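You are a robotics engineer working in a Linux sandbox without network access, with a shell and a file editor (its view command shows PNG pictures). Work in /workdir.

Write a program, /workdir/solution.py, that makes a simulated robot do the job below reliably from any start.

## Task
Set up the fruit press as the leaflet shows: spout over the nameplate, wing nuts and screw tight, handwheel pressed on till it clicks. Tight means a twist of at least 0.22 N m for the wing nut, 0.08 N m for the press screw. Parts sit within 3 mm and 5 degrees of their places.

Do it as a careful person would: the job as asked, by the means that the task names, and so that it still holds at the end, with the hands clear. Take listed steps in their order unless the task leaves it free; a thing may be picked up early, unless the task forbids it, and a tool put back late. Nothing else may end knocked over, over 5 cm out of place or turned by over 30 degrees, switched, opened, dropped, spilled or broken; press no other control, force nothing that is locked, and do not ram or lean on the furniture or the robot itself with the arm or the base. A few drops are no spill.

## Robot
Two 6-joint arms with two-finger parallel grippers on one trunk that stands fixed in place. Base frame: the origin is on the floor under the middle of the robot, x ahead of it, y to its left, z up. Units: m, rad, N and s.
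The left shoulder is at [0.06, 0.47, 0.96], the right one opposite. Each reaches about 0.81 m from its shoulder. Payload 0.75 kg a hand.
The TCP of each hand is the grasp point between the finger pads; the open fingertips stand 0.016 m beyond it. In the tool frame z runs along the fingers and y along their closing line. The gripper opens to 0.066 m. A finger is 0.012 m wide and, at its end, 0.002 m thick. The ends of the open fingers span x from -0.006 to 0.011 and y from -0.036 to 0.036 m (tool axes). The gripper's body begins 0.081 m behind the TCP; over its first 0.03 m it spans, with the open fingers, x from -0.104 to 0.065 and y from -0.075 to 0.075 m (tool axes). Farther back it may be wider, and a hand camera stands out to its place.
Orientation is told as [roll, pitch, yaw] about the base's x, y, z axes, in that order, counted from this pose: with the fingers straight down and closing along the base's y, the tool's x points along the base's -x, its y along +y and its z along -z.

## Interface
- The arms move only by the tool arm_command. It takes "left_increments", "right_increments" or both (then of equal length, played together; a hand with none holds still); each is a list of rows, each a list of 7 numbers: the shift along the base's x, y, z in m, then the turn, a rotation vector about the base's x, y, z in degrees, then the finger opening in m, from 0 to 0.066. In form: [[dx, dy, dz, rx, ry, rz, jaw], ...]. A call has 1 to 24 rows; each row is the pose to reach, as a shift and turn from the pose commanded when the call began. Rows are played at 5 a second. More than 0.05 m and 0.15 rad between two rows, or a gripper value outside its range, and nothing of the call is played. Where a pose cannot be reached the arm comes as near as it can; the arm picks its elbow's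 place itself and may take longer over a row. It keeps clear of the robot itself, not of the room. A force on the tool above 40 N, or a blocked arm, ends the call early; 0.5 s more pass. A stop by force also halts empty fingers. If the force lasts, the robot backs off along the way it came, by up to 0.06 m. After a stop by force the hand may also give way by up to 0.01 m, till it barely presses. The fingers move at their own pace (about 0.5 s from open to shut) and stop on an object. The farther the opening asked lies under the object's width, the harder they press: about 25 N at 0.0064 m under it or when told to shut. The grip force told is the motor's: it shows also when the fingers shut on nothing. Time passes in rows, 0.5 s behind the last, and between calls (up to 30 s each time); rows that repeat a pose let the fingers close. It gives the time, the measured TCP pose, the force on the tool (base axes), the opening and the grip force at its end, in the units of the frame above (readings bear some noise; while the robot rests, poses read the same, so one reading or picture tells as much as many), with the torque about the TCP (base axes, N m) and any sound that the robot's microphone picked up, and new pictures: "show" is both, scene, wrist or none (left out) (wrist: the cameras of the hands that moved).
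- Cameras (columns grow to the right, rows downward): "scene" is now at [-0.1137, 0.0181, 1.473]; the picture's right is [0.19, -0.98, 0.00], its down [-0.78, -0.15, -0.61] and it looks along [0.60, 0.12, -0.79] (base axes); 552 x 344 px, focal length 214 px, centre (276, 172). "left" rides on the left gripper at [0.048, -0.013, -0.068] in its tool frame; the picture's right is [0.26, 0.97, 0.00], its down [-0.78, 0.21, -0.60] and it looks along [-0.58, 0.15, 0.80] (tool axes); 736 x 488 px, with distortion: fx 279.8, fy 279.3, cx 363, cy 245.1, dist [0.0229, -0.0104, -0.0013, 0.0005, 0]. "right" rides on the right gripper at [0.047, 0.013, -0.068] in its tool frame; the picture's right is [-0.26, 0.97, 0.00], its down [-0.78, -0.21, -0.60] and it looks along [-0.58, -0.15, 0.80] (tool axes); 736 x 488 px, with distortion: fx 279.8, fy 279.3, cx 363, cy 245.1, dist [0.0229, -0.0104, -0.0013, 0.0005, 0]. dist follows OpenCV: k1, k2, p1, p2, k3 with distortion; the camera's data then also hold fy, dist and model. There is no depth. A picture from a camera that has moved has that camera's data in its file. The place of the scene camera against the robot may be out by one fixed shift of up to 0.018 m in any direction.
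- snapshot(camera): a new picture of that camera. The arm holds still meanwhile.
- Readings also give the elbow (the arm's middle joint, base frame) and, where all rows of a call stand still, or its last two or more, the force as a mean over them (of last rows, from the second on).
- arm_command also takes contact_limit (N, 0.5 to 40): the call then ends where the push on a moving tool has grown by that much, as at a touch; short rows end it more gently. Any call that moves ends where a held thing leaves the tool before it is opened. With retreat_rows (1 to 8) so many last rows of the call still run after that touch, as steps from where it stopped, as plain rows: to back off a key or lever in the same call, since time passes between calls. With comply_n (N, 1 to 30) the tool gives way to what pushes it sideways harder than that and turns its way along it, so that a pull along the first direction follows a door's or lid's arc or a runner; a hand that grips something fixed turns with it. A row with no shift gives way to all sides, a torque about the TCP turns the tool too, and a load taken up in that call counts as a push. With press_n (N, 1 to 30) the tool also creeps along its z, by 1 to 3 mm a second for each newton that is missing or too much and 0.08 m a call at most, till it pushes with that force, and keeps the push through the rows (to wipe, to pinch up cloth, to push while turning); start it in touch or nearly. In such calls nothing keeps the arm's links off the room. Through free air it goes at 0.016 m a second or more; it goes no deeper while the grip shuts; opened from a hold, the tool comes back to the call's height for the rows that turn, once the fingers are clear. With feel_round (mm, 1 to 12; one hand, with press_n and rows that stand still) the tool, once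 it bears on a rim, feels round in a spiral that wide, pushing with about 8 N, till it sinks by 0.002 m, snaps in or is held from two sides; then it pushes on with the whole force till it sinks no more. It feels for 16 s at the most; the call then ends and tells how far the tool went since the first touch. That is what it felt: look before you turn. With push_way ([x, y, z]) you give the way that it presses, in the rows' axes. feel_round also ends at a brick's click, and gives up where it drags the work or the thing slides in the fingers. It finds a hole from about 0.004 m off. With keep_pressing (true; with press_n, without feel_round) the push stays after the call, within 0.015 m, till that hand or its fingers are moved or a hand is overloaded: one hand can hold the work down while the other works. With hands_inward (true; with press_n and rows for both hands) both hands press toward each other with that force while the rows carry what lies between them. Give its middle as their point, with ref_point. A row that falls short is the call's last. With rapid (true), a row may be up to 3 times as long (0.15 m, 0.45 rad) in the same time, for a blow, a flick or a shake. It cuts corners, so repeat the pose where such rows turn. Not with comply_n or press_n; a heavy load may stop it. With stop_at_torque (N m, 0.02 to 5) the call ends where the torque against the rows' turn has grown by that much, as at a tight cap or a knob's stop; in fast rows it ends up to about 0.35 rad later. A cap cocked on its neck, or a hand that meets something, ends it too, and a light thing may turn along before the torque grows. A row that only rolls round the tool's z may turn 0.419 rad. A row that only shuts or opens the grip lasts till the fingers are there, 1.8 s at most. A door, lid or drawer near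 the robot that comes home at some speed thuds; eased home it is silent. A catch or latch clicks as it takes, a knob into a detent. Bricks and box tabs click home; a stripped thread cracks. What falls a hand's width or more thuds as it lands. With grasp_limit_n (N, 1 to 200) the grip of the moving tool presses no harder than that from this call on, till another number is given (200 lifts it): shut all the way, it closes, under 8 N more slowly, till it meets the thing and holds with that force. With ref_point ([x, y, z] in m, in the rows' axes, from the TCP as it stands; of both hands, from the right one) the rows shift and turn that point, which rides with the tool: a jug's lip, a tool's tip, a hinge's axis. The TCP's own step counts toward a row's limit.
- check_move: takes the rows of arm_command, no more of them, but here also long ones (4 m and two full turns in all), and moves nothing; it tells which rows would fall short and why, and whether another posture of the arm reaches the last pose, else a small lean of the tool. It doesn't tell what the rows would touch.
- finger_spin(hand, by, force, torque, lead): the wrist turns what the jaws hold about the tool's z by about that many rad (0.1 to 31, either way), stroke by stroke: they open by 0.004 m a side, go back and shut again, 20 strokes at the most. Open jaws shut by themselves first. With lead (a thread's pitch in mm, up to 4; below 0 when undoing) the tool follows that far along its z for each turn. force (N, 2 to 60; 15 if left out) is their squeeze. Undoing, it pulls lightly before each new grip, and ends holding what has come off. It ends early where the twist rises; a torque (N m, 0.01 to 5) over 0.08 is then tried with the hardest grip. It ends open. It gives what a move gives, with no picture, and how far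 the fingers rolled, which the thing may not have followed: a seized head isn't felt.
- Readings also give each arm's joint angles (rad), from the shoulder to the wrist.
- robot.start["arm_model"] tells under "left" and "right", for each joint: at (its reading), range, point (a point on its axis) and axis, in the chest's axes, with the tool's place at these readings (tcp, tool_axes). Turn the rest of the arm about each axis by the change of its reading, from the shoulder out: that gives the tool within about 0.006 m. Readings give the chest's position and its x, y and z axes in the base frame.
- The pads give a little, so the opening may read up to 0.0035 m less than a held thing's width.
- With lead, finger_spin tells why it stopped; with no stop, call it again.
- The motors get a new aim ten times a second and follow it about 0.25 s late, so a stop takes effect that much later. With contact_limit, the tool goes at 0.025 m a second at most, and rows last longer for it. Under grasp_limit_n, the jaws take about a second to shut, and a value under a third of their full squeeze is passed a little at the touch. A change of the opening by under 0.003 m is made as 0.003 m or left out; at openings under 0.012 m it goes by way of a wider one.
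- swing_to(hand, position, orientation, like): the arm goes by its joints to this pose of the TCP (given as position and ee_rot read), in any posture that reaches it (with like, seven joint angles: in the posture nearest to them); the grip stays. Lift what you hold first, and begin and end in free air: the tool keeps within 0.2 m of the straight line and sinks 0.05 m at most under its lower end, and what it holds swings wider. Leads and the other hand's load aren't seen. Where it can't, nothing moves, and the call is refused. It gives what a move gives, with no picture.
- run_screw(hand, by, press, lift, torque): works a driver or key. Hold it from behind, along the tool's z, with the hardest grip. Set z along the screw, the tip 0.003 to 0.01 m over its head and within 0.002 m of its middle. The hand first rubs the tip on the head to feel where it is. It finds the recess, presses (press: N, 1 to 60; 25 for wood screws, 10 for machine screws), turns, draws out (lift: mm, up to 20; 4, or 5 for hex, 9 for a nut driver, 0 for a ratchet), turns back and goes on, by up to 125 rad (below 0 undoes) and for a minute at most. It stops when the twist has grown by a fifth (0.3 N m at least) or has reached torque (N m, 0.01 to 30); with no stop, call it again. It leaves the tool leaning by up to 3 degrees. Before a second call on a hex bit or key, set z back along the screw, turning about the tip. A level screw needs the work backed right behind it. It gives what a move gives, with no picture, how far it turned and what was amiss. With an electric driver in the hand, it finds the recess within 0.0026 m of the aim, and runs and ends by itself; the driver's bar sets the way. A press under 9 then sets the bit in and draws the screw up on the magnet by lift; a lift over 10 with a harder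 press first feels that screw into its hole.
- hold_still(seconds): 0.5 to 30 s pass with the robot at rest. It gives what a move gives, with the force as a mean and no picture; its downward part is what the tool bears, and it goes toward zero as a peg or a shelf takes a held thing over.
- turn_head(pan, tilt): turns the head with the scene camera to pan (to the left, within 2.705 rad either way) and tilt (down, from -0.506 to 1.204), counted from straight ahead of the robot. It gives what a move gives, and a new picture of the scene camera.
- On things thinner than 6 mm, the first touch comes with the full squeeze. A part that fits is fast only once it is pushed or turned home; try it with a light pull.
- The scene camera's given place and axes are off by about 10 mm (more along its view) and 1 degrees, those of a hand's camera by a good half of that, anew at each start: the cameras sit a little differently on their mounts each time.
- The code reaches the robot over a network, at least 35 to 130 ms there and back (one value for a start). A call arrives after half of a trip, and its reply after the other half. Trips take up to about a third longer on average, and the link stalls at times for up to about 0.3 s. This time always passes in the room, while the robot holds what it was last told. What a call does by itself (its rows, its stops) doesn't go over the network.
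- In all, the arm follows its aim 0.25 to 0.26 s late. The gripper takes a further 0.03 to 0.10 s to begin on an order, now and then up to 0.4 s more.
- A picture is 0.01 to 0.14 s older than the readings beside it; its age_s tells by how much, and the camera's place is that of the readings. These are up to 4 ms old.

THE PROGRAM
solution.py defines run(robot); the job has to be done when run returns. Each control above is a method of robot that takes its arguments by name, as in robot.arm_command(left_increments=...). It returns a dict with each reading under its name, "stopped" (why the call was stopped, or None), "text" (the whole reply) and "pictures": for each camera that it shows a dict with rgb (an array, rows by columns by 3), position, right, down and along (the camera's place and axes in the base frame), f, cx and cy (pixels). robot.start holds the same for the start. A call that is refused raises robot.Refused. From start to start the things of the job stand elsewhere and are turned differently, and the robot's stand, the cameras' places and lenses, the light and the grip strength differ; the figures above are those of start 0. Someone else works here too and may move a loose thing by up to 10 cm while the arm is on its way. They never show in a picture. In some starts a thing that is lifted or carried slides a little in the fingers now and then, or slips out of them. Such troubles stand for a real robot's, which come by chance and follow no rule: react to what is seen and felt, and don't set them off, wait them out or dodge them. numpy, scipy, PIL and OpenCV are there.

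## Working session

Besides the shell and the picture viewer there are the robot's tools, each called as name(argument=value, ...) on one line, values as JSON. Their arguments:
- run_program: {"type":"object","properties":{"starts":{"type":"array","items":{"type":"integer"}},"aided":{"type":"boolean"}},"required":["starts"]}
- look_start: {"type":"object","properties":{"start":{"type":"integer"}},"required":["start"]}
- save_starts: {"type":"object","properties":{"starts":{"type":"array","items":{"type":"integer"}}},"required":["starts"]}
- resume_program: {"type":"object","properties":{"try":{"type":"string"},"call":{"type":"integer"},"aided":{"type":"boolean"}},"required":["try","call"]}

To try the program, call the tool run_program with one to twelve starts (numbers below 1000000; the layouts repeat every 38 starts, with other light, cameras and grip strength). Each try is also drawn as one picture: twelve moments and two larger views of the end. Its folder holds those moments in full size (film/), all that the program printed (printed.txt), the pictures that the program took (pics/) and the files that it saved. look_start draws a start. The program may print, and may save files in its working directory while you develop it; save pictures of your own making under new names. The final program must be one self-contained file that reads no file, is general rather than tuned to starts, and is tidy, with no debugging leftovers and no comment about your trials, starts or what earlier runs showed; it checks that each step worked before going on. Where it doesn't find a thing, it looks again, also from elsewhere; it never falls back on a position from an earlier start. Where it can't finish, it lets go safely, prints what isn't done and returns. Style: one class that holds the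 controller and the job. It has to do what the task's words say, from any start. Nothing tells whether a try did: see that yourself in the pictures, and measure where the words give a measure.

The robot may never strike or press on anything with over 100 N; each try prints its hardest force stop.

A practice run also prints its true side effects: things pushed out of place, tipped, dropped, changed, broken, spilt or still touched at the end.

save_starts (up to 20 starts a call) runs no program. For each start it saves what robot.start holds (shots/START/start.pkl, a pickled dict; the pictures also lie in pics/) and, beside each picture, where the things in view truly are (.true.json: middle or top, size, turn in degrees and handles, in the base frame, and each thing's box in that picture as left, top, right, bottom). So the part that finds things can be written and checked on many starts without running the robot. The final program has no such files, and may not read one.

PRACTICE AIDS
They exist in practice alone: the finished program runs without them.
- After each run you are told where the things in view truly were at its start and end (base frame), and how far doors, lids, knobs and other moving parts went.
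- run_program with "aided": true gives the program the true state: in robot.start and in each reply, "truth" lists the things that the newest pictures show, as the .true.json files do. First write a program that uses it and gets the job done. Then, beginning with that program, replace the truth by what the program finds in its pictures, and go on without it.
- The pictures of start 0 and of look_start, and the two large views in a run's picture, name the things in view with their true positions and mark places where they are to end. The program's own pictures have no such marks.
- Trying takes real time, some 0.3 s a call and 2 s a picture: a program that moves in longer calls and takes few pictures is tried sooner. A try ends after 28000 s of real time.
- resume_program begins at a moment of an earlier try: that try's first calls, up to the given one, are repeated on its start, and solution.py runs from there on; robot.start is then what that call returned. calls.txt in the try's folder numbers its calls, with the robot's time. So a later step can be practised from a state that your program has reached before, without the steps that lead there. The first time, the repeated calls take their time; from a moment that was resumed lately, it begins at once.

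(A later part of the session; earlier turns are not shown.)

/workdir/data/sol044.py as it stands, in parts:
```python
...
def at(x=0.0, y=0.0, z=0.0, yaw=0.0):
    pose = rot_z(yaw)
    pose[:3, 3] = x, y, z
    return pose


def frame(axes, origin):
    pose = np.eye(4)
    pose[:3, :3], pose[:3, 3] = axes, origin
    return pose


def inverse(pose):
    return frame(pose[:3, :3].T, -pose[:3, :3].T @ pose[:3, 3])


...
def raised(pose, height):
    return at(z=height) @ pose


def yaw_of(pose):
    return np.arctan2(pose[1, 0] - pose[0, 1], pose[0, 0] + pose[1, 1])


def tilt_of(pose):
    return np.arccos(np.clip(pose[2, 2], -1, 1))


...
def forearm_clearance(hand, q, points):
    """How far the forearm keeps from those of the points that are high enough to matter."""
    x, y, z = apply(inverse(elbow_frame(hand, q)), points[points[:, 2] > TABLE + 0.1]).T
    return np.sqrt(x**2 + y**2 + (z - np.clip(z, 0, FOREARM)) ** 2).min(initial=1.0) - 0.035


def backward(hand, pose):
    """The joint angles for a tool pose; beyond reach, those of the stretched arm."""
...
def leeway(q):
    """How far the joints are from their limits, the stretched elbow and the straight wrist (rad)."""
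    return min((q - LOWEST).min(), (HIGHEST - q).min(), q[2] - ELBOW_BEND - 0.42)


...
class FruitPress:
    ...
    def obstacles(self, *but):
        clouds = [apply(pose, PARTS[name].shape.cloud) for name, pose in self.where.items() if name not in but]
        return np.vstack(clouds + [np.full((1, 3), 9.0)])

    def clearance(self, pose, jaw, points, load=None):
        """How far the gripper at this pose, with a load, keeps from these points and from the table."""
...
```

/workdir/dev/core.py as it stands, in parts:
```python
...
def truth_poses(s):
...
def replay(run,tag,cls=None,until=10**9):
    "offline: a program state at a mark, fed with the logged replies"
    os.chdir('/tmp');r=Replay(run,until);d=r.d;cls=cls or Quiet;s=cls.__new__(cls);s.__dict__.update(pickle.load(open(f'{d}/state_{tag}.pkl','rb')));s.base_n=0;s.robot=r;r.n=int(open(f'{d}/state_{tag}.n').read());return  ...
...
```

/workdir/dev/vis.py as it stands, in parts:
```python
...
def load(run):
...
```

```bash
cd /workdir; tail -15 src/f_skill.py; head -25 src/e_find.py; cat src/a_geom.py
```

```text
    def fetch(self, name, goals, keep_off=()):
        """Gets a part into the hand that can bring it to one of the goals, and gives that carry.  Without goals it
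        lays the part aside."""
        for _ in range(6):
            self.find_missing()
            carry = self.plan_righting(name, keep_off) if toppled(name, self.where[name]) else self.plan_carry(name, goals, keep_off)
            need(carry.cost < np.inf, f"there is no way to carry the {name}")
            if self.take(carry, name):
                if not carry.last:
                    self.set_down(carry.hand, carry.goal)
                if carry.last or not goals:
                    return carry
        need(False, f"the {name} could not be fetched")

    # ------------------------------------------------------------ finding things

    def tinted(self, hand, view, name):
        """Spots over the table where the picture has the tint of a part, the likeliest first."""
        spec, back = PARTS[name], inverse(self.tool(hand) @ self.seat(hand))
        spots = np.dstack([*SEARCH_GRID, np.full(SEARCH_GRID[0].shape, TABLE + 0.6 * min(spec.height, 0.05))])
        seen = apply(back, spots)
        pixels, shown = project(view, seen), in_sight(view, seen) & (np.linalg.norm(seen, axis=2) < 0.55)
        colours = sample(cv2.GaussianBlur(view.rgb, (0, 0), 1.2), pixels)
        table = colours[::5, ::5][shown[::5, ::5] & self.unhidden(hand, view, None, seen[::5, ::5], 0.005)]
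        table = table[table.mean(1) > 0.5 * view.rgb.mean()]
        if len(table) < 20:
            return []
        view.table = commonest(table)
        r, g, b = np.moveaxis(colours / view.table, 2, 0)
        total = r + g + b + 0.1
        tints = np.dstack([np.log(total / 3), (r - g) / total, (g - b) / total])
        like = shown * np.exp(-0.5 * (((tints - spec.tint) / (0.4, 0.025 + 0.15 * spec.tint[1], 0.03)) ** 2).sum(2))
        if name == "screw":
            busy = cv2.GaussianBlur(np.linalg.norm(view.grain, axis=2), (0, 0), 5)
            like *= 2 * sample(busy - np.linalg.norm(cv2.GaussianBlur(view.grain, (0, 0), 5), axis=2), pixels)
        else:
            like *= 1 - np.exp(-0.5 * ((tints / (0.25, 0.012, 0.012)) ** 2).sum(2))
        like = cv2.GaussianBlur(like, (0, 0), max(0.45 * np.sqrt(spec.area), 0.5 * spec.radius) / SEARCH_STEP)
        peaks = (like == cv2.dilate(like, np.ones((7, 7)))) & (like > 0.04)
"""Sets up the fruit press with two soft arms and their hand cameras.

Every part has a small geometric model.  Fitting a model to the edges in a picture gives the part's pose; a
Kalman filter turns those fits into the places of the parts and into a calibration of both arms.
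"""
import copy
import functools
import heapq
import itertools
from types import SimpleNamespace as Record

import cv2
import numpy as np
from scipy.spatial import ConvexHull, cKDTree
from scipy.spatial.transform import Rotation

PI = np.pi
MM = 0.001
TABLE = 0.74
OPEN = 0.066
EYE = np.eye(4)
UP = np.array([0.0, 0.0, 1.0])


def need(condition, trouble):
    """Breaks off the present attempt unless the condition holds."""
    if not condition:
        raise RuntimeError(trouble)


# ---------------------------------------------------------------- poses


def unit(v):
    return np.asarray(v, float) / (np.linalg.norm(v) + 1e-12)


def wrap(angle, period=2 * PI):
    return (angle + period / 2) % period - period / 2


def rot_x(a):
    c, s = np.cos(a), np.sin(a)
    return np.array([[1, 0, 0, 0], [0, c, -s, 0], [0, s, c, 0], [0, 0, 0, 1]])


def rot_y(a):
    c, s = np.cos(a), np.sin(a)
    return np.array([[c, 0, s, 0], [0, 1, 0, 0], [-s, 0, c, 0], [0, 0, 0, 1]])


def rot_z(a):
    c, s = np.cos(a), np.sin(a)
    return np.array([[c, -s, 0, 0], [s, c, 0, 0], [0, 0, 1, 0], [0, 0, 0, 1]])


def at(x=0.0, y=0.0, z=0.0, yaw=0.0):
    pose = rot_z(yaw)
    pose[:3, 3] = x, y, z
    return pose


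def frame(axes, origin):
    pose = np.eye(4)
    pose[:3, :3], pose[:3, 3] = axes, origin
    return pose


def inverse(pose):
    return frame(pose[:3, :3].T, -pose[:3, :3].T @ pose[:3, 3])


def apply(pose, points):
    return np.asarray(points) @ pose[:3, :3].T + pose[:3, 3]


def step(six):
    """The pose of a shift and a rotation vector."""
    return frame(cv2.Rodrigues(np.array(six[3:], float))[0], six[:3])


def carried(pose):
    """How a small step in a frame reads in a frame that has this pose in the first."""
    back, (x, y, z) = pose[:3, :3].T, pose[:3, 3]
    return np.block([[back, back @ [[0, z, -y], [-z, 0, x], [y, -x, 0]]], [np.zeros((3, 3)), back]])


def turn_of(axes):
    return Rotation.from_matrix(axes).as_rotvec()


def between(a, b):
    """The step, in the axes of a, that leads from a to b."""
    change = inverse(a) @ b
    return np.r_[change[:3, 3], turn_of(change[:3, :3])]


def offset(a, b):
    """The shift and the turn, in base axes, that lead from a to b."""
    return np.r_[b[:3, 3] - a[:3, 3], turn_of(b[:3, :3] @ a[:3, :3].T)]


def moved(pose, six):
    """The pose after a shift and a turn about its own origin, both in base axes."""
    change = step(six)
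    return frame(change[:3, :3] @ pose[:3, :3], pose[:3, 3] + change[:3, 3])


def raised(pose, height):
    return at(z=height) @ pose


def yaw_of(pose):
    return np.arctan2(pose[1, 0] - pose[0, 1], pose[0, 0] + pose[1, 1])


def tilt_of(pose):
    return np.arccos(np.clip(pose[2, 2], -1, 1))


def pointing(position, azimuth, lean=0.0, spin=0.0):
    """A tool pose with the fingers down, leaning toward the azimuth and spun about its own z."""
    return at(*position, azimuth) @ rot_y(PI - lean) @ rot_z(spin)


# ---------------------------------------------------------------- arms

HANDS = ("left", "right")
SHOULDER = {"left": np.array([0.06, 0.47, 0.96]), "right": np.array([0.06, -0.47, 0.96])}
MIRROR = {"left": np.array([-1, 1, 1, -1, 1, -1]), "right": np.ones(6)}
UPPER_ARM, ELBOW_BEND, FOREARM, HAND = np.hypot(0.06, 0.3), np.arctan2(0.06, 0.3), 0.3, 0.1997
LOWEST = np.array([-1.9, -1.7, 0.3, -2.0, 0.25, -2.85])
HIGHEST = np.array([1.9, 1.15, 2.9, 2.0, 2.1, 2.85])


def elbow_frame(hand, q):
    return at(*SHOULDER[hand], q[0]) @ rot_y(q[1]) @ at(0.06, 0, 0.3) @ rot_y(q[2])


def forward(hand, q):
    return elbow_frame(hand, q) @ at(z=FOREARM, yaw=q[3]) @ rot_y(q[4]) @ at(z=HAND, yaw=q[5])


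def forearm_clearance(hand, q, points):
    """How far the forearm keeps from those of the points that are high enough to matter."""
    x, y, z = apply(inverse(elbow_frame(hand, q)), points[points[:, 2] > TABLE + 0.1]).T
    return np.sqrt(x**2 + y**2 + (z - np.clip(z, 0, FOREARM)) ** 2).min(initial=1.0) - 0.035


def backward(hand, pose):
    """The joint angles for a tool pose; beyond reach, those of the stretched arm."""
    wrist = pose[:3, 3] - HAND * pose[:3, 2] - SHOULDER[hand]
    elbow = np.arccos(np.clip((wrist @ wrist - UPPER_ARM**2 - FOREARM**2) / (2 * UPPER_ARM * FOREARM), -1, 1))
    upper = np.arctan2(np.hypot(*wrist[:2]), wrist[2])
    upper -= np.arctan2(FOREARM * np.sin(elbow), UPPER_ARM + FOREARM * np.cos(elbow))
    waist = np.arctan2(wrist[1], wrist[0])
    rest = (rot_z(waist) @ rot_y(upper + elbow)).T[:3, :3] @ pose[:3, :3]
    return np.array([waist, upper - ELBOW_BEND, elbow + ELBOW_BEND, np.arctan2(rest[1, 2], rest[0, 2]),
                     np.arccos(np.clip(rest[2, 2], -1, 1)), np.arctan2(rest[2, 1], -rest[2, 0])])


def leeway(q):
    """How far the joints are from their limits, the stretched elbow and the straight wrist (rad)."""
    return min((q - LOWEST).min(), (HIGHEST - q).min(), q[2] - ELBOW_BEND - 0.42)


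# ---------------------------------------------------------------- shapes (given in mm)


def line(a, b, count, pose=EYE):
    a, b = apply(pose, np.array([a, b]) * MM)
    share = (np.arange(count) + 1.0) / (count + 1)
    return [("edge", np.c_[a + share[:, None] * (b - a), np.tile(unit(b - a), (count, 1))])]


def around(count, gap=0.0):
    """Angles all round, but for a gap of this half angle toward -y."""
    return gap - PI / 2 + (np.arange(count) + 0.5) / count * (2 * PI - 2 * gap)


def ring(radius, z, count, pose=EYE, gap=0.0):
    c, s = np.cos(around(count, gap)), np.sin(around(count, gap))
    points = apply(pose, np.c_[radius * c, radius * s, np.full(count, z)] * MM)
    return [("edge", np.c_[points, np.c_[-s, c, 0 * c] @ pose[:3, :3].T])]


def underside(items):
    """Edges that count only when they are seen from below; from above they are lost in the shadow."""
    return [("under", points) for _, points in items]


def solid(corners, pose=EYE):
    return [("solid", apply(pose, np.array(corners) * MM))]


def box(x, y, z, pose=EYE):
    return solid(list(itertools.product(x, y, z)), pose)


def flank(r0, z0, r1, z1, count, pose=EYE):
    """The outline of a cone or cylinder, which depends on where it is seen from."""
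    return [("flank", (r0 * MM, z0 * MM, r1 * MM, z1 * MM, count, pose))]


def lathe(profile, count, pose=EYE):
    """A convex turned body from (radius, z) pairs, with so many outline points on each stretch."""
    angle = np.arange(16) * PI / 8
    body = solid([(r * np.cos(a), r * np.sin(a), z) for r, z in profile for a in angle], pose)
    return body + [item for a, b in zip(profile, profile[1:]) if count for item in flank(*a, *b, count, pose)]


def bulge(profile, count, gap=0.0):
    """A round edge that runs through the profile's outermost point as the eye sees it; with radii below 0, the innermost."""
    return [("bulge", (np.array(profile) * MM, around(count, gap) + PI * (profile[0][0] < 0)))]


def tube(inner, outer, z0, z1, gap=0.0):
    bounds = np.linspace(gap - PI / 2, 1.5 * PI - gap, 17)
    return [("solid", np.array([(r * np.cos(a), r * np.sin(a), z) for r in (inner / 0.981, outer)
                                for a in pair for z in (z0, z1)]) * MM) for pair in zip(bounds, bounds[1:])]


def outline(corners, counts, pose=EYE):
    """Edges from corner to corner, round a face."""
    pairs = zip(corners, corners[1:] + corners[:1], itertools.cycle(counts))
    return [item for a, b, count in pairs if count for item in line(a, b, count, pose)]


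def model(items):
    def of(kind):
        return [value for key, value in items if key == kind]

    faces, cloud = [], []
    for corners in of("solid"):
        hull = ConvexHull(corners)
        faces.append(hull.equations[np.unique(hull.equations.round(4), axis=0, return_index=True)[1]])
        for a, b in corners[np.unique(np.sort(hull.simplices[:, [0, 1, 1, 2, 2, 0]].reshape(-1, 2)), axis=0)]:
            cloud.append(np.linspace(a, b, int(np.linalg.norm(b - a) / 0.004) + 2))
    cloud = np.vstack(cloud)
    cloud = cloud[np.unique((cloud / 0.004).round(), axis=0, return_index=True)[1]]
    return Record(edges=np.vstack(of("edge") + [np.zeros((0, 6))]), under=of("under"), flanks=of("flank"), bulges=of("bulge"),
                  cloud=cloud, corners=np.vstack(of("solid")), faces=np.vstack(faces).astype(np.float32),
                  first=np.cumsum([0] + [len(f) for f in faces[:-1]]))


def distance(shape, points):
    """How far each point is outside the shape, at the least."""
    beyond = points.astype(np.float32) @ shape.faces[:, :3].T + shape.faces[:, 3]
    return np.maximum.reduceat(beyond, shape.first, 1).min(1)


def hidden(shape, points, eye, margin):
    """Which points the shape, grown by the margin, hides from the eye."""
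    if not len(points):
        return np.zeros(0, bool)
    normals = shape.faces[:, :3].T
    beyond = points.astype(np.float32) @ normals + shape.faces[:, 3] - np.float32(margin)
    rate = (eye - points).astype(np.float32) @ normals
    reach = -beyond / np.where(np.abs(rate) < 1e-9, np.float32(1e-9), rate)
    enter = np.maximum.reduceat(np.where(rate < 0, reach, 0), shape.first, 1)
    leave = np.minimum.reduceat(np.where(rate >= 0, reach, 1), shape.first, 1)
    return (np.maximum(enter, 0) < np.minimum(leave, 1)).any(1)


def contour(shape, eye):
    """Points and directions of all edges and outlines, for an eye given in the shape's frame."""
    pieces = [shape.edges] + shape.under * bool(eye[2] < 0.03)
    for r0, z0, r1, z1, count, pose in shape.flanks:
        seen = (eye - pose[:3, 3]) @ pose[:3, :3]
        cosine = (r0 + (r1 - r0) / (z1 - z0) * (seen[2] - z0)) / max(np.hypot(*seen[:2]), 1e-9)
        share = (np.arange(count)[:, None] + 1.0) / (count + 1) if abs(cosine) < 1 else np.full((count, 1), np.nan)
        for side in (1, -1):
            angle = np.arctan2(seen[1], seen[0]) + side * np.arccos(np.clip(cosine, -1, 1))
            a, b = apply(pose, [(r * np.cos(angle), r * np.sin(angle), z) for r, z in ((r0, z0), (r1, z1))])
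            pieces.append(np.c_[a + share * (b - a), np.tile(unit(b - a), (count, 1))])
    for profile, angle in shape.bulges:
        c, s = np.cos(angle), np.sin(angle)
        out = np.arctan2(profile[:, 0] - (eye[0] * c + eye[1] * s)[:, None], eye[2] - profile[:, 1])
        r, z = profile[out.argmax(1)].T
        pieces.append(np.c_[r * c, r * s, z, -s, c, 0 * c])
    return np.vstack(pieces)
```

```bash
cd /workdir; cat > dev/t42.py <<'EOF'
import sys;sys.path.insert(0,'/workdir/dev')
from core import *
import json
d='/workdir/runs/044_start1003/pics/'
lens=None
def cam(f):
    j=json.load(open(d+f));return frame(np.array([j['right'],j['down'],j['along']]).T,j['position'])
L=frame(np.array([[-0.26,0.97,0],[-0.78,-0.21,-0.60],[-0.58,-0.15,0.80]]).T,[0.047,0.013,-0.068])
U,_,V=np.linalg.svd(L[:3,:3]);L[:3,:3]=U@V
for f in sorted(os.listdir(d)):
    if f.endswith('right.json') and int(f[:3])>860:
        C=cam(f);U,_,V=np.linalg.svd(C[:3,:3]);C[:3,:3]=U@V
        T=C@inverse(L);q=backward('right',T);print(f,T[:3,3].round(3),np.degrees(tilt_of(T)).round(),q.round(2),round(leeway(q),2))
for n,p in truth_poses(1003).items(): print(n,p[:3,3].round(3),np.degrees(yaw_of(p)).round())
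EOF
python3 dev/t42.py; cat src/b_grip.py; grep -n "screw" src/b_parts.py
```

```text
884_right.json [ 0.413 -0.345  0.821] 150.0 [ 0.6   0.43  1.93 -0.6   1.03 -0.82] 0.72
886_right.json [ 0.411 -0.346  0.796] 150.0 [ 0.6   0.49  1.94 -0.62  0.98 -0.79] 0.66
894_right.json [ 0.41  -0.349  0.792] 149.0 [ 0.6   0.5   1.95 -0.63  0.97 -0.79] 0.65
898_right.json [ 0.409 -0.349  0.841] 149.0 [ 0.6   0.38  1.93 -0.59  1.09 -0.87] 0.77
902_right.json [ 0.409 -0.35   0.892] 149.0 [ 0.6   0.28  1.89 -0.55  1.21 -0.96] 0.87
906_right.json [ 0.411 -0.35   0.942] 149.0 [ 0.6   0.19  1.82 -0.53  1.33 -1.04] 0.77
910_right.json [ 0.412 -0.352  0.994] 149.0 [ 0.59  0.14  1.72 -0.52  1.47 -1.12] 0.63
914_right.json [ 0.413 -0.351  1.045] 149.0 [ 0.59  0.1   1.58 -0.51  1.62 -1.2 ] 0.48
916_right.json [ 0.413 -0.352  1.046] 150.0 [ 0.59  0.1   1.58 -0.51  1.62 -1.2 ] 0.48
918_right.json [ 0.413 -0.352  1.047] 150.0 [ 0.59  0.1   1.58 -0.51  1.62 -1.21] 0.48
920_right.json [ 0.414 -0.353  1.048] 150.0 [ 0.58  0.1   1.58 -0.51  1.62 -1.21] 0.48
base [ 0.58  -0.104  0.74 ] -90.0
pan [0.648 0.193 0.74 ] -89.0
basket [ 0.611 -0.341  0.74 ] -142.0
bag [ 0.608 -0.535  0.74 ] 101.0
plate [0.513 0.378 0.74 ] 8.0
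block [0.473 0.091 0.74 ] -21.0
beam [ 0.407 -0.162  0.74 ] -87.0
nut1 [ 0.439 -0.001  0.74 ] 35.0
nut2 [ 0.45  -0.608  0.74 ] -117.0
screw [ 0.423 -0.397  0.745] 106.0
wheel [ 0.462 -0.484  0.74 ] -50.0
holder [ 0.496 -0.375  0.74 ] -90.0
def finger_edges(jaw):
    """The three outline edges of each finger that the hand's camera sees."""
    items = solid(np.eye(4, 3) + 999)
    for side in (-1, 1):
        near, far = (8.8, side * (jaw / 2 + 0.1), 17.35), (-1.15, side * (jaw / 2 - 0.3), 16.55)
        items += line(near, far, 10) + line(near, (18.5, side * (jaw / 2 + 20.2), -30), 30)
        items += line(far, (-17.3, side * (jaw / 2 + 4), -30), 30)
    return model(items)


@functools.lru_cache(None)
def gripper(jaw, whole=True):
    """The fingers at an opening in mm; the whole gripper adds the camera, the body and the wrist."""
    items = []
    for side in (-1, 1):
        wedge = [(9, 0, 17.4), (9, 1, 17.4), (-1.5, -0.3, 16.8), (-1.5, 1, 16.8),
                 (22, 6.5, -60), (24.6, 33, -60), (-27.6, 6.5, -60), (-27.6, 33, -60)]
        knuckle = [(x, y, z) for y in (14, 43) for x, z in ((-12, -32), (17, -32), (24, -42), (24, -62), (-24, -62))]
        for corners in (wedge, knuckle):
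            items += solid([(x, side * (jaw / 2 + y), z) for x, y, z in corners])
    if whole:
        items += box((-30, 30), (-jaw / 2 - 42, jaw / 2 + 42), (-81, -60)) + box((30, 66), (-32, 32), (-100, -60))
        items += box((-104, 65), (-75, 75), (-150, -81)) + box((-35, 35), (-40, 40), (-235, -150))
    return model(items)


75:def screw_shape():
177:    "screw": part(screw_shape(), (-0.1, 0.007, 0.009), 1.0, 2 * PI, 141.6, 35, SCREW_GRASPS, 9.4, rest=LYING),
```

```bash
cd /workdir; cat src/b_parts.py
```

```text
RIGHTING = 5.0


def base_shape():
    items = box((-128.7, 128.7), (-78.4, 78.4), (0, 28.4))
    for side in (-1, 1):
        items += flank(3.6, -126, 3.6, 126, 30, at(0, side * 0.0758, 0.026) @ rot_y(PI / 2))
        items += flank(3.6, -76, 3.6, 76, 20, at(side * 0.1261, 0, 0.026) @ rot_x(PI / 2))
        post = at(side * 0.1)
        items += lathe([(16.8, 29.6), (16.8, 34.4), (8.7, 39.6)], 0, post)
        items += ring(16.8, 29.6, 24, post) + ring(16.8, 34.4, 24, post)
        items += lathe([(8.7, 39.6), (8.7, 149.7)], 26, post) + ring(8.7, 149.7, 20, post)
        items += lathe([(3.85, 149.7), (3.85, 184)], 12, post) + ring(3.85, 149.7, 10, post) + ring(3.85, 184, 12, post)
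        for y in (-0.0531, 0.0531):
            pin = at(side * 0.0531, y)
            items += lathe([(3.8, 29.6), (3.8, 37.4), (1.5, 41)], 2, pin) + ring(3.8, 29.6, 10, pin)
    return model(items)


def pan_shape():
    items = tube(65.6, 70, 0, 24, 0.197) + lathe([(66, 0), (66, 3.5)], 0) + flank(69.9, 0, 69.9, 22, 4)
    items += bulge([(70, 22), (70, 24)], 80, 0.2) + bulge([(-65.4, 22), (-65.4, 24)], 80, 0.2) + ring(69.9, 1.4, 30, gap=0.25)
    items += box((-12.7, 12.7), (-99.8, -60), (0, 3.5)) + line((-12.7, -99.8, 3.5), (12.7, -99.8, 3.5), 8)
    for s in (-1, 1):
        items += box((s * 12.7, s * 15.8), (-99.8, -68), (0, 17.6)) + line((s * 12.8, -64.1, 24), (s * 13.7, -68.6, 24), 3)
        items += outline([(s * x, y, 17.6) for x, y in ((12.7, -70), (12.7, -99.8), (15.8, -99.8), (15.8, -70))],
                         (10, 1, 10, 0))
        for y in (-0.0397, 0.0397):
            items += lathe([(3, 3.5), (3, 9.5), (1.15, 12)], 2, at(s * 0.0397, y)) + ring(1.15, 12, 4, at(s * 0.0397, y))
    return model(items)


def basket_shape():
    return model(tube(44, 50.8, 0, 69.2) + flank(50.7, 5, 50.7, 69.2, 10)
                 + ring(43.9, 0, 30) + ring(43.9, 69.2, 71) + ring(50.7, 69.2, 71))


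def bag_shape():
    belly = [(37, 2), (39.1, 10), (39.7, 20), (38.7, 31), (33.3, 38.6)]
    return model(lathe(belly, 0) + bulge(belly, 72) + lathe([(6.8, 38.6), (6.8, 51)], 2)
                 + lathe([(6.8, 51), (11.9, 59)], 0) + ring(11.9, 59, 29))


def plate_shape():
    return model(lathe([(41.9, 0), (41.9, 11.7)], 3) + ring(41.9, 11.7, 70) + lathe([(20.5, 11.7), (20.5, 35.5)], 6)
                 + ring(20.5, 35.5, 40) + lathe([(5, 35.5), (5, 39.5), (3, 45.8)], 2) + ring(3, 45.8, 8))


def block_shape():
    return model(lathe([(24.7, 0), (24.7, 23.6)], 8) + ring(24.7, 23.6, 50) + underside(ring(24.7, 0, 50) + ring(5.3, 0, 20))
                 + lathe([(14, 23.6), (14, 26.1)], 0) + ring(14, 26.1, 40))


def beam_shape():
    corners = [(-118.1, -15.9), (118.1, -15.9), (118.1, 15.9), (-118.1, 15.9)]
    items = box((-118.1, 118.1), (-15.9, 15.9), (0, 15.8))
    items += outline([(*c, 15.8) for c in corners], (44, 10)) + outline([(*c, 0) for c in corners], (16, 4))
    items += lathe([(14.25, 15.8), (14.25, 23.6)], 2) + ring(14.25, 23.6, 30) + ring(6.4, 23.6, 20)
    return model(items + ring(4.6, 15.8, 16, at(0.1)) + ring(4.6, 15.8, 16, at(-0.1)))


def nut_shape():
    items = lathe([(9.35, 0), (9.35, 10.6)], 4) + ring(9.35, 10.6, 24) + ring(4.2, 10.6, 16) + ring(9.35, 0, 16)
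    items += underside(ring(4.2, 0, 16))
    wing = [(10.4, 1.5), (20.2, 13.3), (18.9, 17.9), (15.5, 19.7), (6.7, 10.6)]
    for s in (-1, 1):
        items += solid([(s * x, y, z) for x, z in wing for y in (-1.9, 1.9)])
        for y in (-1.9, 1.9):
            items += outline([(s * x, y, z) for x, z in wing], (5, 2, 2, 4, 0))
        for x, z in wing[1:3]:
            items += line((s * x, -1.9, z), (s * x, 1.9, z), 2)
    return model(items)


def screw_shape():
    hexagon = [(14.4 * np.sin(a), 14.4 * np.cos(a)) for a in np.arange(6) * PI / 3]
    items = lathe([(4.75, 0), (4.75, 18)], 8) + ring(4.4, 0, 10) + lathe([(5.65, 18), (5.65, 38.8)], 8)
    items += lathe([(4.8, 52.7), (4.8, 62), (3.65, 64.6)], 0) + flank(4.8, 52.7, 4.8, 62, 6) + ring(3.65, 64.6, 10)
    items += solid([(*c, z) for c in hexagon for z in (38.8, 52.7)])
    for z in (38.8, 52.7):
        items += outline([(*c, z) for c in hexagon], (6,))
    return model(items + [item for c in hexagon for item in line((*c, 38.8), (*c, 52.7), 6)])


def wheel_shape():
    items = tube(20.7, 27.9, 3.4, 14.8) + ring(27.9, 14.8, 50) + ring(20.7, 14.8, 40) + flank(27.9, 3.4, 27.9, 14.8, 5)
    items += lathe([(11.8, 0), (11.8, 18.4)], 2) + lathe([(11.8, 18.4), (9, 20)], 0) + ring(11.8, 18.4, 24)
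    return model(items + underside(ring(27.9, 3.4, 50) + ring(20.7, 3.4, 40) + ring(12.1, 0, 24) + ring(5.5, 0, 20)))


def holder_shape():
    corners = [(-24.9, -24.9), (24.9, -24.9), (24.9, 24.9), (-24.9, 24.9)]
    items = box((-25, 25), (-25, 25), (0, 50)) + outline([(*c, 50) for c in corners], (14,)) + ring(7.4, 50, 20)
    return model(items + [item for c in corners for item in line((*c, 0), (*c, 50), 10)])


def grasp(height, past, openings, side=0.0, turn=0.0, skew=0.0, drawback=0.0, rest=EYE, leans=range(-48, 67, 6)):
    """A way to hold a part, at all leans of the tool.  The spot held lies at this height and so far to the side, and
    the tips go past it; there is an opening to take and one to let go.  With a skew the part turns into line as the
    fingers shut.  A drawback keeps the grasp for want of a better one."""
    spot = apply(rest @ rot_z(turn), np.array([0, side, height]) * MM)
    return [Record(opening=openings[0] * MM, release=openings[1] * MM, drawback=drawback, lean=abs(lean), skewed=bool(skew),
                   **{key: inverse(rest) @ pointing(spot, turn + angle, lean) @ at(-0.001, 0, (past - 17) * MM)
                      for key, angle in (("pose", skew), ("hold", 0.0))})
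            for lean in np.radians(leans)]


def righting(height, past, openings):
    """Ways to hold a toppled part along its x axis, from all round."""
    return [way for turn in (PI / 2, -PI / 2) for way in grasp(height, past, openings, 0, turn, 0, RIGHTING, EYE, range(-180, 180, 6))]


def tipped(shape, tilt):
    """How a shape lies on a table at the origin when it is tipped so far about its x axis."""
    corners = apply(rot_x(tilt), shape.corners)
    return at(0, -(corners[:, 1].min() + corners[:, 1].max()) / 2, -corners[:, 2].min()) @ rot_x(tilt)


def part(shape, tint, sure, period=0.0, seat=0.0, entry=0.0, grasps=(), proud=0.0, rough=1, rest=EYE, falls=()):
    """The tint is brightness, redness and yellowness beside the table; a fit of the sure quality leaves no doubt.
    A part looks the same after a turn by its period (0: after any).  Its seat is its height on the press, its entry
    the way down to that, and it may stay so proud when let go.  Its rest is how it lies on a table at the origin;
    after a fall it may be tipped by one of some angles."""
    flat = apply(rest, shape.corners)[:, :2]
    flat = flat[ConvexHull(flat).vertices]
    rim = np.vstack([np.linspace(a, b, int(np.linalg.norm(b - a) / 0.015) + 1, False)
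                     for a, b in zip(flat, np.roll(flat, -1, 0))])
    return Record(shape=shape, tint=np.array(tint), sure=sure, period=period, seat=seat * MM, entry=entry * MM,
                  grasps=grasps, proud=proud * MM, rough=rough, rest=rest, area=ConvexHull(flat).volume,
                  radius=np.linalg.norm(flat, axis=1).max(), height=apply(rest, shape.corners)[:, 2].max(),
                  footprint=apply(inverse(rest), np.c_[rim, np.zeros(len(rim))]),
                  falls=[tipped(shape, tilt) for tilt in np.radians(falls)])


def choices(name, drawback=RIGHTING):
    """The hands and grasps for a part that have less than this drawback."""
    return [(hand, index) for hand in HANDS for index, way in enumerate(PARTS[name].grasps) if way.drawback < drawback]


def aloft(name, pose):
    """Whether a part at this pose is clear of the table."""
    return apply(pose, PARTS[name].shape.corners)[:, 2].min() > TABLE + 0.02


def nearest_rest(name, pose):
    return min([PARTS[name].rest] + PARTS[name].falls, key=lambda rest: abs(tilt_of(rest) - tilt_of(pose)))


def toppled(name, pose):
    return nearest_rest(name, pose) is not PARTS[name].rest


LYING = at(z=0.0108) @ rot_y(np.radians(79)) @ at(z=-0.032)
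NUT_GRASPS = grasp(6, 4.5, (36, 30)) + grasp(13, 8, (58, 52), turn=PI / 2, drawback=1.0)
NUT_GRASPS += [way for skew in (-0.45, 0.45) for way in grasp(6, 4.5, (46, 36), skew=skew, drawback=1.2)]
SCREW_GRASPS = [way for turn in (0, PI) for skew in (0, -0.6, 0.6)
                for way in grasp(45.8, 6, (46 + 25 * abs(skew), 40), 0, turn, skew, 2 * abs(skew), LYING)]
PAN_GRASPS = [way for turn in np.radians(np.arange(-150, 151, 15)) if abs(wrap(turn - PI / 4, PI / 2)) > 0.1
              for side, way_round in ((67.4, 0), (-67.4, PI)) for way in grasp(16, 8, (20, 14), side, turn + way_round)[::2]]
BEAM_GRASPS = grasp(9, 6, (50, 42)) + grasp(9, 6, (40, 40), drawback=0.3)
BEAM_GRASPS += [way for turn in np.radians([45, 70, 90, 110, 135]) for way in grasp(19, 2.5, (42, 38), 0, turn, drawback=0.9)[8:]]
BASKET_GRASPS = grasp(58, 12, (26, 18), 47.5) + grasp(58, 12, (26, 18), -47.5)
BLOCK_GRASPS = grasp(14, 8, (66, 60)) + righting(12, 6, (66, 66))
WHEEL_GRASPS = grasp(8, 6, (66, 66)) + righting(9.5, 6, (66, 66))
PARTS = {
    "base": part(base_shape(), (0.08, 0.09, 0.085), 1.48, PI),
    "pan": part(pan_shape(), (0.43, 0.005, 0.016), 1.38, 2 * PI, 29.6, 13, PAN_GRASPS),
    "basket": part(basket_shape(), (-0.2, 0.05, 0.07), 1.22, 0, 33.1, 11, BASKET_GRASPS),
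    "plate": part(plate_shape(), (0.2, 0.06, 0.095), 1.4, 0, 76.5, 30, grasp(25, 7, (58, 50))),
    "block": part(block_shape(), (-0.35, 0.14, 0.05), 1.6, 0, 112, 12, BLOCK_GRASPS, falls=(90, 180)),
    "beam": part(beam_shape(), (-0.35, 0.28, 0.045), 1.65, PI, 149.7, 37, BEAM_GRASPS),
    "holder": part(holder_shape(), (0.25, 0.04, 0.078), 1.6, PI / 2),
    "bag": part(bag_shape(), (0.3, 0.02, 0.06), 1.52, 0, 33.1, 70, grasp(51, 6, (42, 30)), 7, rough=3),
    "wheel": part(wheel_shape(), (-0.5, 0.27, 0.04), 1.6, 0, 194.3, 14, WHEEL_GRASPS, 2.5, falls=(90, 180)),
    "nut1": part(nut_shape(), (-0.6, 0.1, 0.15), 1.38, PI, 165.5, 21, NUT_GRASPS, 7.7),
    "nut2": part(nut_shape(), (-0.6, 0.1, 0.15), 1.38, PI, 165.5, 21, NUT_GRASPS, 7.7),
    "screw": part(screw_shape(), (-0.1, 0.007, 0.009), 1.0, 2 * PI, 141.6, 35, SCREW_GRASPS, 9.4, rest=LYING),
}
```

```bash
cd /workdir; ls runs/044_start1003 runs/044_start1003/film; ls runs | grep -E "start(15|53|91|129|167|205|243|281|319)$"
```

```text
runs/044_start1003:
calls.txt
film
film.png
pics
printed.txt
solution.py

runs/044_start1003/film:
00_0s.png
01_49s.png
02_117s.png
03_172s.png
04_239s.png
05_334s.png
06_418s.png
07_584s.png
08_804s.png
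09_990s.png
10_1163s.png
11_1359s.png
034_start53
039_start205
040_start243
```

View /workdir/runs/044_start1003/pics/894_right.png

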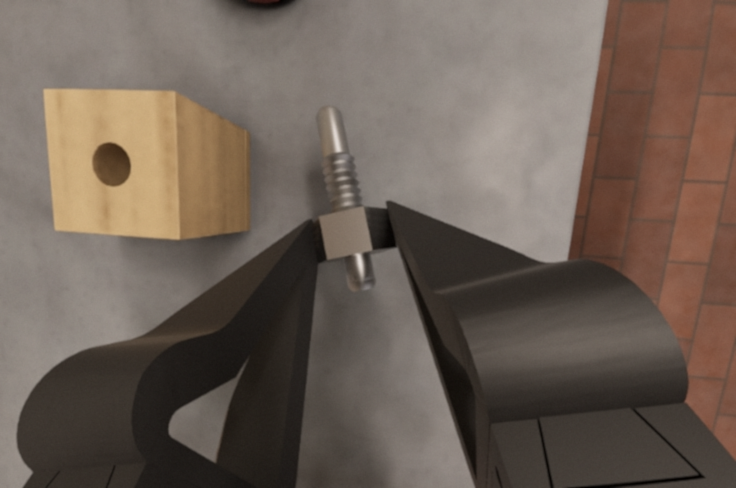

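```bash
cd /workdir; ls runs/040_start243/state_* | tr '\n' ' '; cat >> dev/t42.py <<'EOF'
s=replay('040_start243','nut2t')
print({n:(p[:3,3].round(3),np.degrees(yaw_of(p)).round()) for n,p in s.where.items()})
C=cam('894_right.json');U,_,V=np.linalg.svd(C[:3,:3]);C[:3,:3]=U@V
T=C@inverse(L)
T=at(*(s.where['screw']@np.array([0,0,.0458,1]))[:2]-T[:2,3])@T
pts=s.obstacles('screw')
for h in np.arange(-.035,.2,.01):
    P=raised(T,h);print(round(h,3),round(s.clearance(P,0,pts),4),round(forearm_clearance('right',backward('right',P),pts),4))
EOF
python3 dev/t42.py | tail -26
```

```text
runs/040_start243/state_bagp.n runs/040_start243/state_bagp.pkl runs/040_start243/state_basketp.n runs/040_start243/state_basketp.pkl runs/040_start243/state_beamp.n runs/040_start243/state_beamp.pkl runs/040_start243/state_blockp.n runs/040_start243/state_blockp.pkl runs/040_start243/state_homep.n runs/040_start243/state_homep.pkl runs/040_start243/state_nameplatef.n runs/040_start243/state_nameplatef.pkl runs/040_start243/state_nut1p.n runs/040_start243/state_nut1p.pkl runs/040_start243/state_nut1t.n runs/040_start243/state_nut1t.pkl runs/040_start243/state_nut2p.n runs/040_start243/state_nut2p.pkl runs/040_start243/state_nut2t.n runs/040_start243/state_nut2t.pkl runs/040_start243/state_panp.n runs/040_start243/state_panp.pkl runs/040_start243/state_partsf.n runs/040_start243/state_partsf.pkl runs/040_start243/state_platep.n runs/040_start243/state_platep.pkl runs/040_start243/state_reachd.n runs/040_start243/state_reachd.pkl runs/040_start243/state_screwp.n runs/040_start243/state_screwp.pkl runs/040_start243/state_screwt.n runs/040_start243/state_screwt.pkl runs/040_start243/state_wheelp.n runs/040_start243/state_wheelp.pkl runs/040_start243/state_withdraww.n runs/040_start243/state_withdraww.pkl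 holder [ 0.496 -0.375  0.74 ] -90.0
{'base': (array([ 0.395, -0.051,  0.74 ]), np.float64(-86.0)), 'holder': (array([ 0.496, -0.374,  0.74 ]), np.float64(90.0)), 'wheel': (array([ 0.463, -0.484,  0.74 ]), np.float64(2.0)), 'screw': (array([ 0.423, -0.397,  0.745]), np.float64(106.0)), 'pan': (array([ 0.395, -0.051,  0.77 ]), np.float64(-86.0)), 'basket': (array([ 0.395, -0.05 ,  0.774]), np.float64(64.0)), 'bag': (array([ 0.395, -0.05 ,  0.772]), np.float64(34.0)), 'plate': (array([ 0.395, -0.051,  0.816]), np.float64(154.0)), 'block': (array([ 0.395, -0.051,  0.852]), np.float64(-56.0)), 'beam': (array([ 0.395, -0.051,  0.889]), np.float64(94.0)), 'nut1': (array([ 0.402, -0.15 ,  0.906]), np.float64(-144.0)), 'nut2': (array([0.388, 0.049, 0.905]), np.float64(49.0))}
-0.035 0.0175 0.0547
-0.025 0.0176 0.0579
-0.015 0.0177 0.062
-0.005 0.0173 0.067
0.005 0.0179 0.0709
0.015 0.0098 0.0755
0.025 0.0082 0.0808
0.035 0.0093 0.0867
0.045 0.0144 0.0931
0.055 0.0195 0.0999
0.065 0.0246 0.1072
0.075 0.0297 0.1147
0.085 0.0349 0.1224
0.095 0.04 0.1304
0.105 0.0451 0.1385
0.115 0.05 0.1469
0.125 0.05 0.1554
0.135 0.05 0.164
0.145 0.05 0.1728
0.155 0.05 0.1816
0.165 0.05 0.1906
0.175 0.05 0.1997
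0.185 0.05 0.2088
0.195 0.05 0.218
```

```bash
cd /workdir/dev; cat drops.py; cat drops_exp.py; cat slips.py | head -40; cat ed.py build.py
```

```text
from harness import *
import glob,sys,os
for d in sorted(glob.glob('/workdir/runs/0[2-9]*')):
    if not os.path.exists(d+'/log.pkl'): continue
    try: _,L=readlog(os.path.basename(d))
    except Exception as e: continue
    for n,(name,kw,r) in enumerate(L):
        if 'left the tool' in r['text']:
            h='left' if 'left hand' in r['text'] else 'right'
            lines=[l.split() for l in open(d+'/dev.txt')] if os.path.exists(d+'/dev.txt') else []
            base=int(open(d+'/base_n').read()) if os.path.exists(d+'/base_n') else 0
            plans=[l for l in lines if len(l)>2 and l[1]=='PLAN' and l[0].isdigit() and int(l[0])<=n]
            part=plans[-1][2] if plans else '?'
            after=None
            for m in range(n+1,min(n+40,len(L))):
                if L[m][0]=='snapshot':
                    ts=[t for t in L[m][2].get('truth') or [] if NAMES.get(t['name'])==part.rstrip('12')]
                    if ts: after=[(t['centre'],t['tilt']) for t in ts];break
            print(os.path.basename(d),n,part,h,np.round(r[h+'_position'],2),r.get('heard'),after)
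from core import *
class Drops(Dev):
    sabotage=False
    def missing(s): return [n for n in super().missing() if n not in s.out]
    def play(s,hand,poses,**o):
        if s.sabotage and s.held[hand] and len(poses)>3:
            s.sabotage=False;r=int(s.rng.integers(1,min(len(poses),23)-1));poses=poses[:r+2]
            steps=[offset(s.aim[hand],p) for p in poses]
            rows=[[*map(float,x[:3]),*map(float,np.degrees(x[3:])),float(s.jaw[hand]) if k<r-1 else OPEN] for k,x in enumerate(steps)]
            s.call('arm_command',**{hand+'_increments':rows});s.lose_aim(hand);s.set_jaw(hand,0.0);return False
        return super().play(hand,poses,**o)
    def truly(s,name):
        s.call('hold_still',seconds=1.5);T=s.call('snapshot',camera='scene').get('truth') or []
        return [(t['centre'],t['tilt']) for t in T if NAMES.get(t['name'])==name.rstrip('12')]
    def plan_righting(s,name,*a):
        c=super().plan_righting(name,*a)
        if c.cost<np.inf: s.log('RIGHT',name,c.hand,round(c.cost,1),np.degrees([tilt_of(c.source),tilt_of(c.goal)]).round(),c.goal[:2,3].round(2))
        return c
    def get(s,name):
        got=[]
        if s.attempt('get '+name,lambda:got.append(s.fetch(name,s.goals(name))),2):
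            s.log('GOT',name,[(t['centre'],t['tilt']) for t in s.call('snapshot',camera=got[0].hand).get('truth') or [] if NAMES.get(t['name'])==name.rstrip('12')]);return got[0]
        s.attempt('clear it',s.clear_up,2);s.out.add(name);T=s.truly(name);s.log('OUT',name,T)
        for c,tilt in T:
            if c[2]>.6 and (tilt>5 or len(T)==1 or c[2]>.756):
                for turn,lean in ((0,.15),(.8,.4),(-.8,.4)):
                    h=s.nearest(np.array(c))
                    try:
                        if s.look_at(h,np.array(c),.16,turn,lean): s.picture(h);s.log('PIC',name,c,tilt)
                    except RuntimeError: pass
        s.lost.pop(name,None)
    def drop(s,name,toss):
        carry=s.get(name)
        if not carry: return False
        hand=carry.hand
        try:
            if toss:
                spot=next(p for p in s.stopovers(name,[{(hand,0):0.}],()) if not aloft(name,p))[:3,3]
                poses=[pointing((*spot[:2],TABLE+s.rng.uniform(.085,.13)),s.bearing(hand,spot)+s.rng.uniform(-1.2,1.2),s.rng.uniform(1.1,1.6)) for _ in range(300)]
                s.travel(hand,next((p for p in poses if leeway(s.angles_for(hand,p))>.1 and min(s.headroom(p,OPEN),s.clearance(p,OPEN,s.obstacles()))>.02),poses[0]))
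                s.set_jaw(hand,OPEN);s.set_jaw(hand,0.)
            else:
                s.sabotage=True;s.travel(hand,s.standoff(hand,carry.goal@inverse(s.held[hand].pose),PARTS[name].entry+.03))
        except RuntimeError as e: s.log('TROUBLE',e)
        s.sabotage=False;s.log('DROP',name,'toss' if toss else 'slip',s.tool(hand)[:3,3].round(2),s.truly(name))
        s.attempt('clear it',s.clear_up,2);return True
    def work(s):
        s.out=set();s.rng=np.random.default_rng(int(s.reading['left_position'][0]*1e6))
        for title,action in list(s.steps())[:4]:
            if not s.attempt(title,action,4): return
        whole=True
        for name,kinds in (('basket',[0]),('bag',[0]),('plate',[0]),('block',[0,1,1]),('beam',[0]),('wheel',[0,1,1]),('nut1',[0,0,1]),('nut2',[0,1,0])):
            if name=='nut1': s.studs=dict(zip(NUTS,STUDS))
            ok=all(s.drop(name,k) for k in kinds)
            if ok and whole and name in ORDER[:6]: whole=s.attempt('put on the '+name,lambda:s.put_on(name),3)
            elif ok:
                c=s.get(name)
                if c: s.attempt('clear it',s.clear_up,2)
            elif name in ORDER[:6]: whole=False
        s.attempt('withdraw',s.withdraw,2)
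from core import *
tot=0
for d in sorted(glob.glob('/workdir/runs/0[345]*_start*')):
    run=d.split('/')[-1]
    if run[:3]<sys.argv[1] or not os.path.exists(d+'/dev.txt'): continue
    txt=open(d+'/dev.txt').read();tot+=txt.count('PLAN')>3
    if 'left the tool' not in txt: continue
    d,L=readlog(run)
    for n in range(len(L)):
        if 'left the tool' in L[n][2]['text']:
            h='left' if 'left hand' in str(L[n][2]['stopped']) else 'right';m=n-1
            while h+'_position' not in L[m][2]: m-=1
            p0=np.array(L[m][2][h+'_position']);T=L[m][2].get('truth') or []
            if not T: print(run,n,'no truth');continue
            t0=min(T,key=lambda t:np.linalg.norm(t['centre']-p0)-.04*(t['name'] in('juice pan','slatted basket') and t['centre'][2]>.78))
            k=min(n+3,len(L)-1);t1=[t for t in L[k][2].get('truth') or [] if t['name']==t0['name']];t1=min(t1,key=lambda t:np.linalg.norm(np.array(t['centre'])-t0['centre'])) if t1 else None
            print(run,n,t0['name'],'row',L[n][2]['stopped'].split()[3],'z',L[n][2][h+'_position'][2],'from',t0['centre'],'to',t1 and (t1['centre'],t1['tilt']))
print(tot,'runs')
def sub(p,a,b,n=1):
    p='/workdir/src/'+p+'.py';s=open(p).read();assert s.count(a)>=1,(p,a);assert n==0 or s.count(a)==n,(p,a,s.count(a));open(p,'w').write(s.replace(a,b))
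def func(p,name,new):
    import re
    p='/workdir/src/'+p+'.py';s=open(p).read();m=re.search(r'^( *)def '+name+r'\(.*?(?=^\1def |^\1# ---|^def |^\S|\Z)',s,re.S|re.M) if False else None
    L=s.split('\n');i=[k for k,l in enumerate(L) if l.lstrip().startswith('def '+name+'(')];assert len(i)==1,(p,name,i);i=i[0];ind=len(L[i])-len(L[i].lstrip());j=i+1
    while j<len(L) and (not L[j].strip() or len(L[j])-len(L[j].lstrip())>ind): j+=1
    while not L[j-1].strip(): j-=1
    open(p,'w').write('\n'.join(L[:i]+new.strip('\n').split('\n')+L[j:]))
"assembles the self-contained solution from src/"
import glob,re,sys,ast
text='\n\n'.join(open(f).read().strip('\n')+'\n' for f in sorted(glob.glob('/workdir/src/*.py')))
text='\n'.join(l for l in text.split('\n') if not l.lstrip().startswith(('self.log(','self.mark(')))
text=text.replace('def work(self, skip=0):','def work(self):').replace('list(self.steps())[skip:]','list(self.steps())')
text=re.sub(r'\n{3,}(?=    \S)','\n\n',text);text=re.sub(r'\n{4,}','\n\n\n',text)
ast.parse(text);assert 'mm(' not in text and '.log(\'' not in text
out=sys.argv[1] if len(sys.argv)>1 else '/workdir/solution.py'
open(out,'w').write(text);print(out,len(text.split('\n')),'lines; longest',max(map(len,text.split('\n'))))
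```

```bash
cd /workdir; for d in runs/04[0-4]_*; do echo "$d: $(cat $d/printed.txt | cut -c1-90 | uniq -c | tr -s ' ' | tr '\n' '|')"; done | cut -c1-420
```

```text
runs/040_start228:  1 tighten the nut2: the nut2 is not on its thread| 1 The fruit press is set up.|
runs/040_start233:  1 put on the beam: the arm was stopped on its way| 1 The fruit press is set up.|
runs/040_start239:  6 find the parts: not found: screw| 1 Not done: find the parts; draw the base within reach; find the nameplate; put on the pan; |
runs/040_start243:  1 The fruit press is set up.|
runs/041_start245:  6 put on the pan: not found: pan| 1 Not done: put on the pan; put on the basket; put on the bag; put on the plate; put on the |
runs/041_start247:  1 put on the screw: the arm was stopped on its way| 1 The fruit press is set up.|
runs/041_start248:  6 find the parts: not found: pan| 1 Not done: find the parts; draw the base within reach; find the nameplate; put on the pan; |
runs/041_start249:  1 put on the wheel: the arm was stopped on its way| 1 put on the wheel: the wheel is not held as it should be| 1 put on the wheel: the arm was stopped on its way| 1 put on the wheel: the hand was stopped| 2 put on the wheel: not found: wheel| 1 Not done: put on the wheel; press the handwheel home|
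runs/041_start250:  1 The fruit press is set up.|
runs/041_start251:  3 find the parts: not found: pan| 1 put on the pan: the hand was stopped| 4 put on the pan: not found: pan| 1 put on the pan: the arm was stopped on its way| 1 Not done: put on the pan; put on the basket; put on the bag; put on the plate; put on the |
runs/041_start252:  1 The fruit press is set up.|
runs/041_start253:  1 put on the bag: the bag does not sit in its place| 1 put on the block: the block does not sit in its place| 1 put on the screw: the hand was stopped| 1 put on the wheel: the hand was stopped| 1 The fruit press is set up.|
runs/041_start254:  1 The fruit press is set up.|
runs/041_start255:  4 find the parts: not found: pan| 1 tighten the nut2: the nut2 binds short of its seat| 1 The fruit press is set up.|
runs/041_start256:  1 put on the bag: the bag does not sit in its place| 1 put on the nut2: the arm was stopped on its way| 1 The fruit press is set up.|
runs/041_start277:  1 The fruit press is set up.|
runs/042_start257:  1 The fruit press is set up.|
runs/042_start258:  1 draw the base within reach: there is no way to carry the screw| 1 put on the bag: the arm was stopped on its way| 1 The fruit press is set up.|
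runs/042_start259:  1 The fruit press is set up.|
runs/042_start260:  1 The fruit press is set up.|
runs/042_start261:  1 The fruit press is set up.|
runs/042_start262:  1 The fruit press is set up.|
runs/042_start263:  1 put on the wheel: the arm was stopped on its way| 1 The fruit press is set up.|
runs/042_start264:  1 The fruit press is set up.|
runs/042_start265:  1 The fruit press is set up.|
runs/042_start283:  1 put on the bag: the hand was stopped| 1 put on the beam: the hand was stopped| 1 put on the wheel: the arm was stopped on its way| 1 put on the wheel: the wheel does not go into its place| 1 put on the wheel: the wheel is not held as it should be| 1 put on the wheel: the hand was stopped| 1 put on the wheel: the wheel does not go into its place| 1 put on the wheel: the wheel is not held as it sh
runs/042_start286:  1 The fruit press is set up.|
runs/042_start289:  1 The fruit press is set up.|
runs/043_start304:  2 get block: not found: block| 2 get nut1: there is no way to carry the nut1| 2 get nut2: not found: nut2|
runs/043_start305:  3 put on the basket: not found: basket| 2 get bag: not found: basket| 2 get plate: not found: basket| 2 get block: not found: basket| 2 get beam: not found: basket| 2 get wheel: not found: basket| 2 get nut1: not found: basket| 2 get nut2: not found: basket|
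runs/043_start307:  1 put on the basket: the basket does not sit in its place| 3 put on the bag: not found: bag| 2 get plate: not found: bag| 2 get block: not found: bag| 2 get beam: not found: bag| 2 get wheel: not found: bag| 2 get nut1: not found: bag| 2 get nut2: not found: bag|
runs/043_start310:  3 put on the bag: not found: bag| 2 get plate: not found: bag| 2 get block: not found: bag| 2 get beam: not found: bag| 2 get wheel: not found: bag| 2 get nut1: not found: bag| 2 get nut2: not found: bag|
runs/043_start312:  1 get wheel: the hand was stopped| 2 get nut1: not found: nut1| 2 get nut2: not found: nut2|
runs/043_start314:  3 put on the basket: not found: basket| 2 get bag: not found: basket| 2 get plate: not found: basket| 2 get block: not found: basket| 2 get beam: not found: basket| 1 get wheel: not found: basket| 1 get nut1: the hand was stopped| 2 get nut1: not found: nut1| 2 get nut2: there is no way to carry the nut2|
runs/043_start317:  3 put on the basket: not found: basket| 2 get bag: not found: basket| 2 get plate: not found: basket| 2 get block: not found: basket| 2 get beam: not found: basket| 2 get wheel: not found: basket| 2 get nut1: not found: basket| 2 get nut2: not found: basket|
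runs/043_start320:  2 get block: not found: block| 2 get wheel: not found: wheel| 2 get nut1: not found: nut1| 2 get nut2: not found: nut2|
runs/043_start323:  3 put on the basket: not found: basket| 2 get bag: not found: basket| 2 get plate: not found: basket| 2 get block: not found: basket| 2 get beam: not found: basket| 2 get wheel: not found: basket| 2 get nut1: not found: basket| 2 get nut2: not found: basket|
runs/043_start326:  3 put on the bag: not found: bag| 2 get plate: not found: bag| 2 get block: not found: bag| 2 get beam: not found: bag| 2 get wheel: not found: bag| 2 get nut1: not found: bag| 2 get nut2: not found: bag|
runs/043_start329:  3 put on the basket: not found: basket| 2 get bag: not found: basket| 2 get plate: not found: basket| 2 get block: not found: basket| 2 get beam: not found: basket| 2 get wheel: not found: basket| 2 get nut1: not found: basket| 2 get nut2: not found: basket|
runs/043_start336:  1 put on the block: the hand was stopped| 2 get nut2: not found: nut2|
runs/044_start1000:  1 put on the basket: the basket does not sit in its place| 1 The fruit press is set up.|
runs/044_start1001:  1 The fruit press is set up.|
runs/044_start1002:  1 The fruit press is set up.|
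runs/044_start1003:  6 put on the screw: no free way| 3 withdraw: no free way| 1 Not done: put on the screw; tighten the screw; put on the wheel; press the handwheel home|
runs/044_start1004:  2 put on the plate: the arm was stopped on its way| 1 The fruit press is set up.|
runs/044_start1005:  1 The fruit press is set up.|
runs/044_start1006:  1 The fruit press is set up.|
runs/044_start1007:  4 put on the bag: the bag does not sit in its place| 1 The fruit press is set up.|
runs/044_start1008:  1 put on the plate: the hand was stopped| 1 put on the block: the hand was stopped| 1 put on the beam: the hand was stopped| 1 The fruit press is set up.|
runs/044_start1009:  1 The fruit press is set up.|
runs/044_start1010:  1 The fruit press is set up.|
runs/044_start1011:  1 The fruit press is set up.|
```

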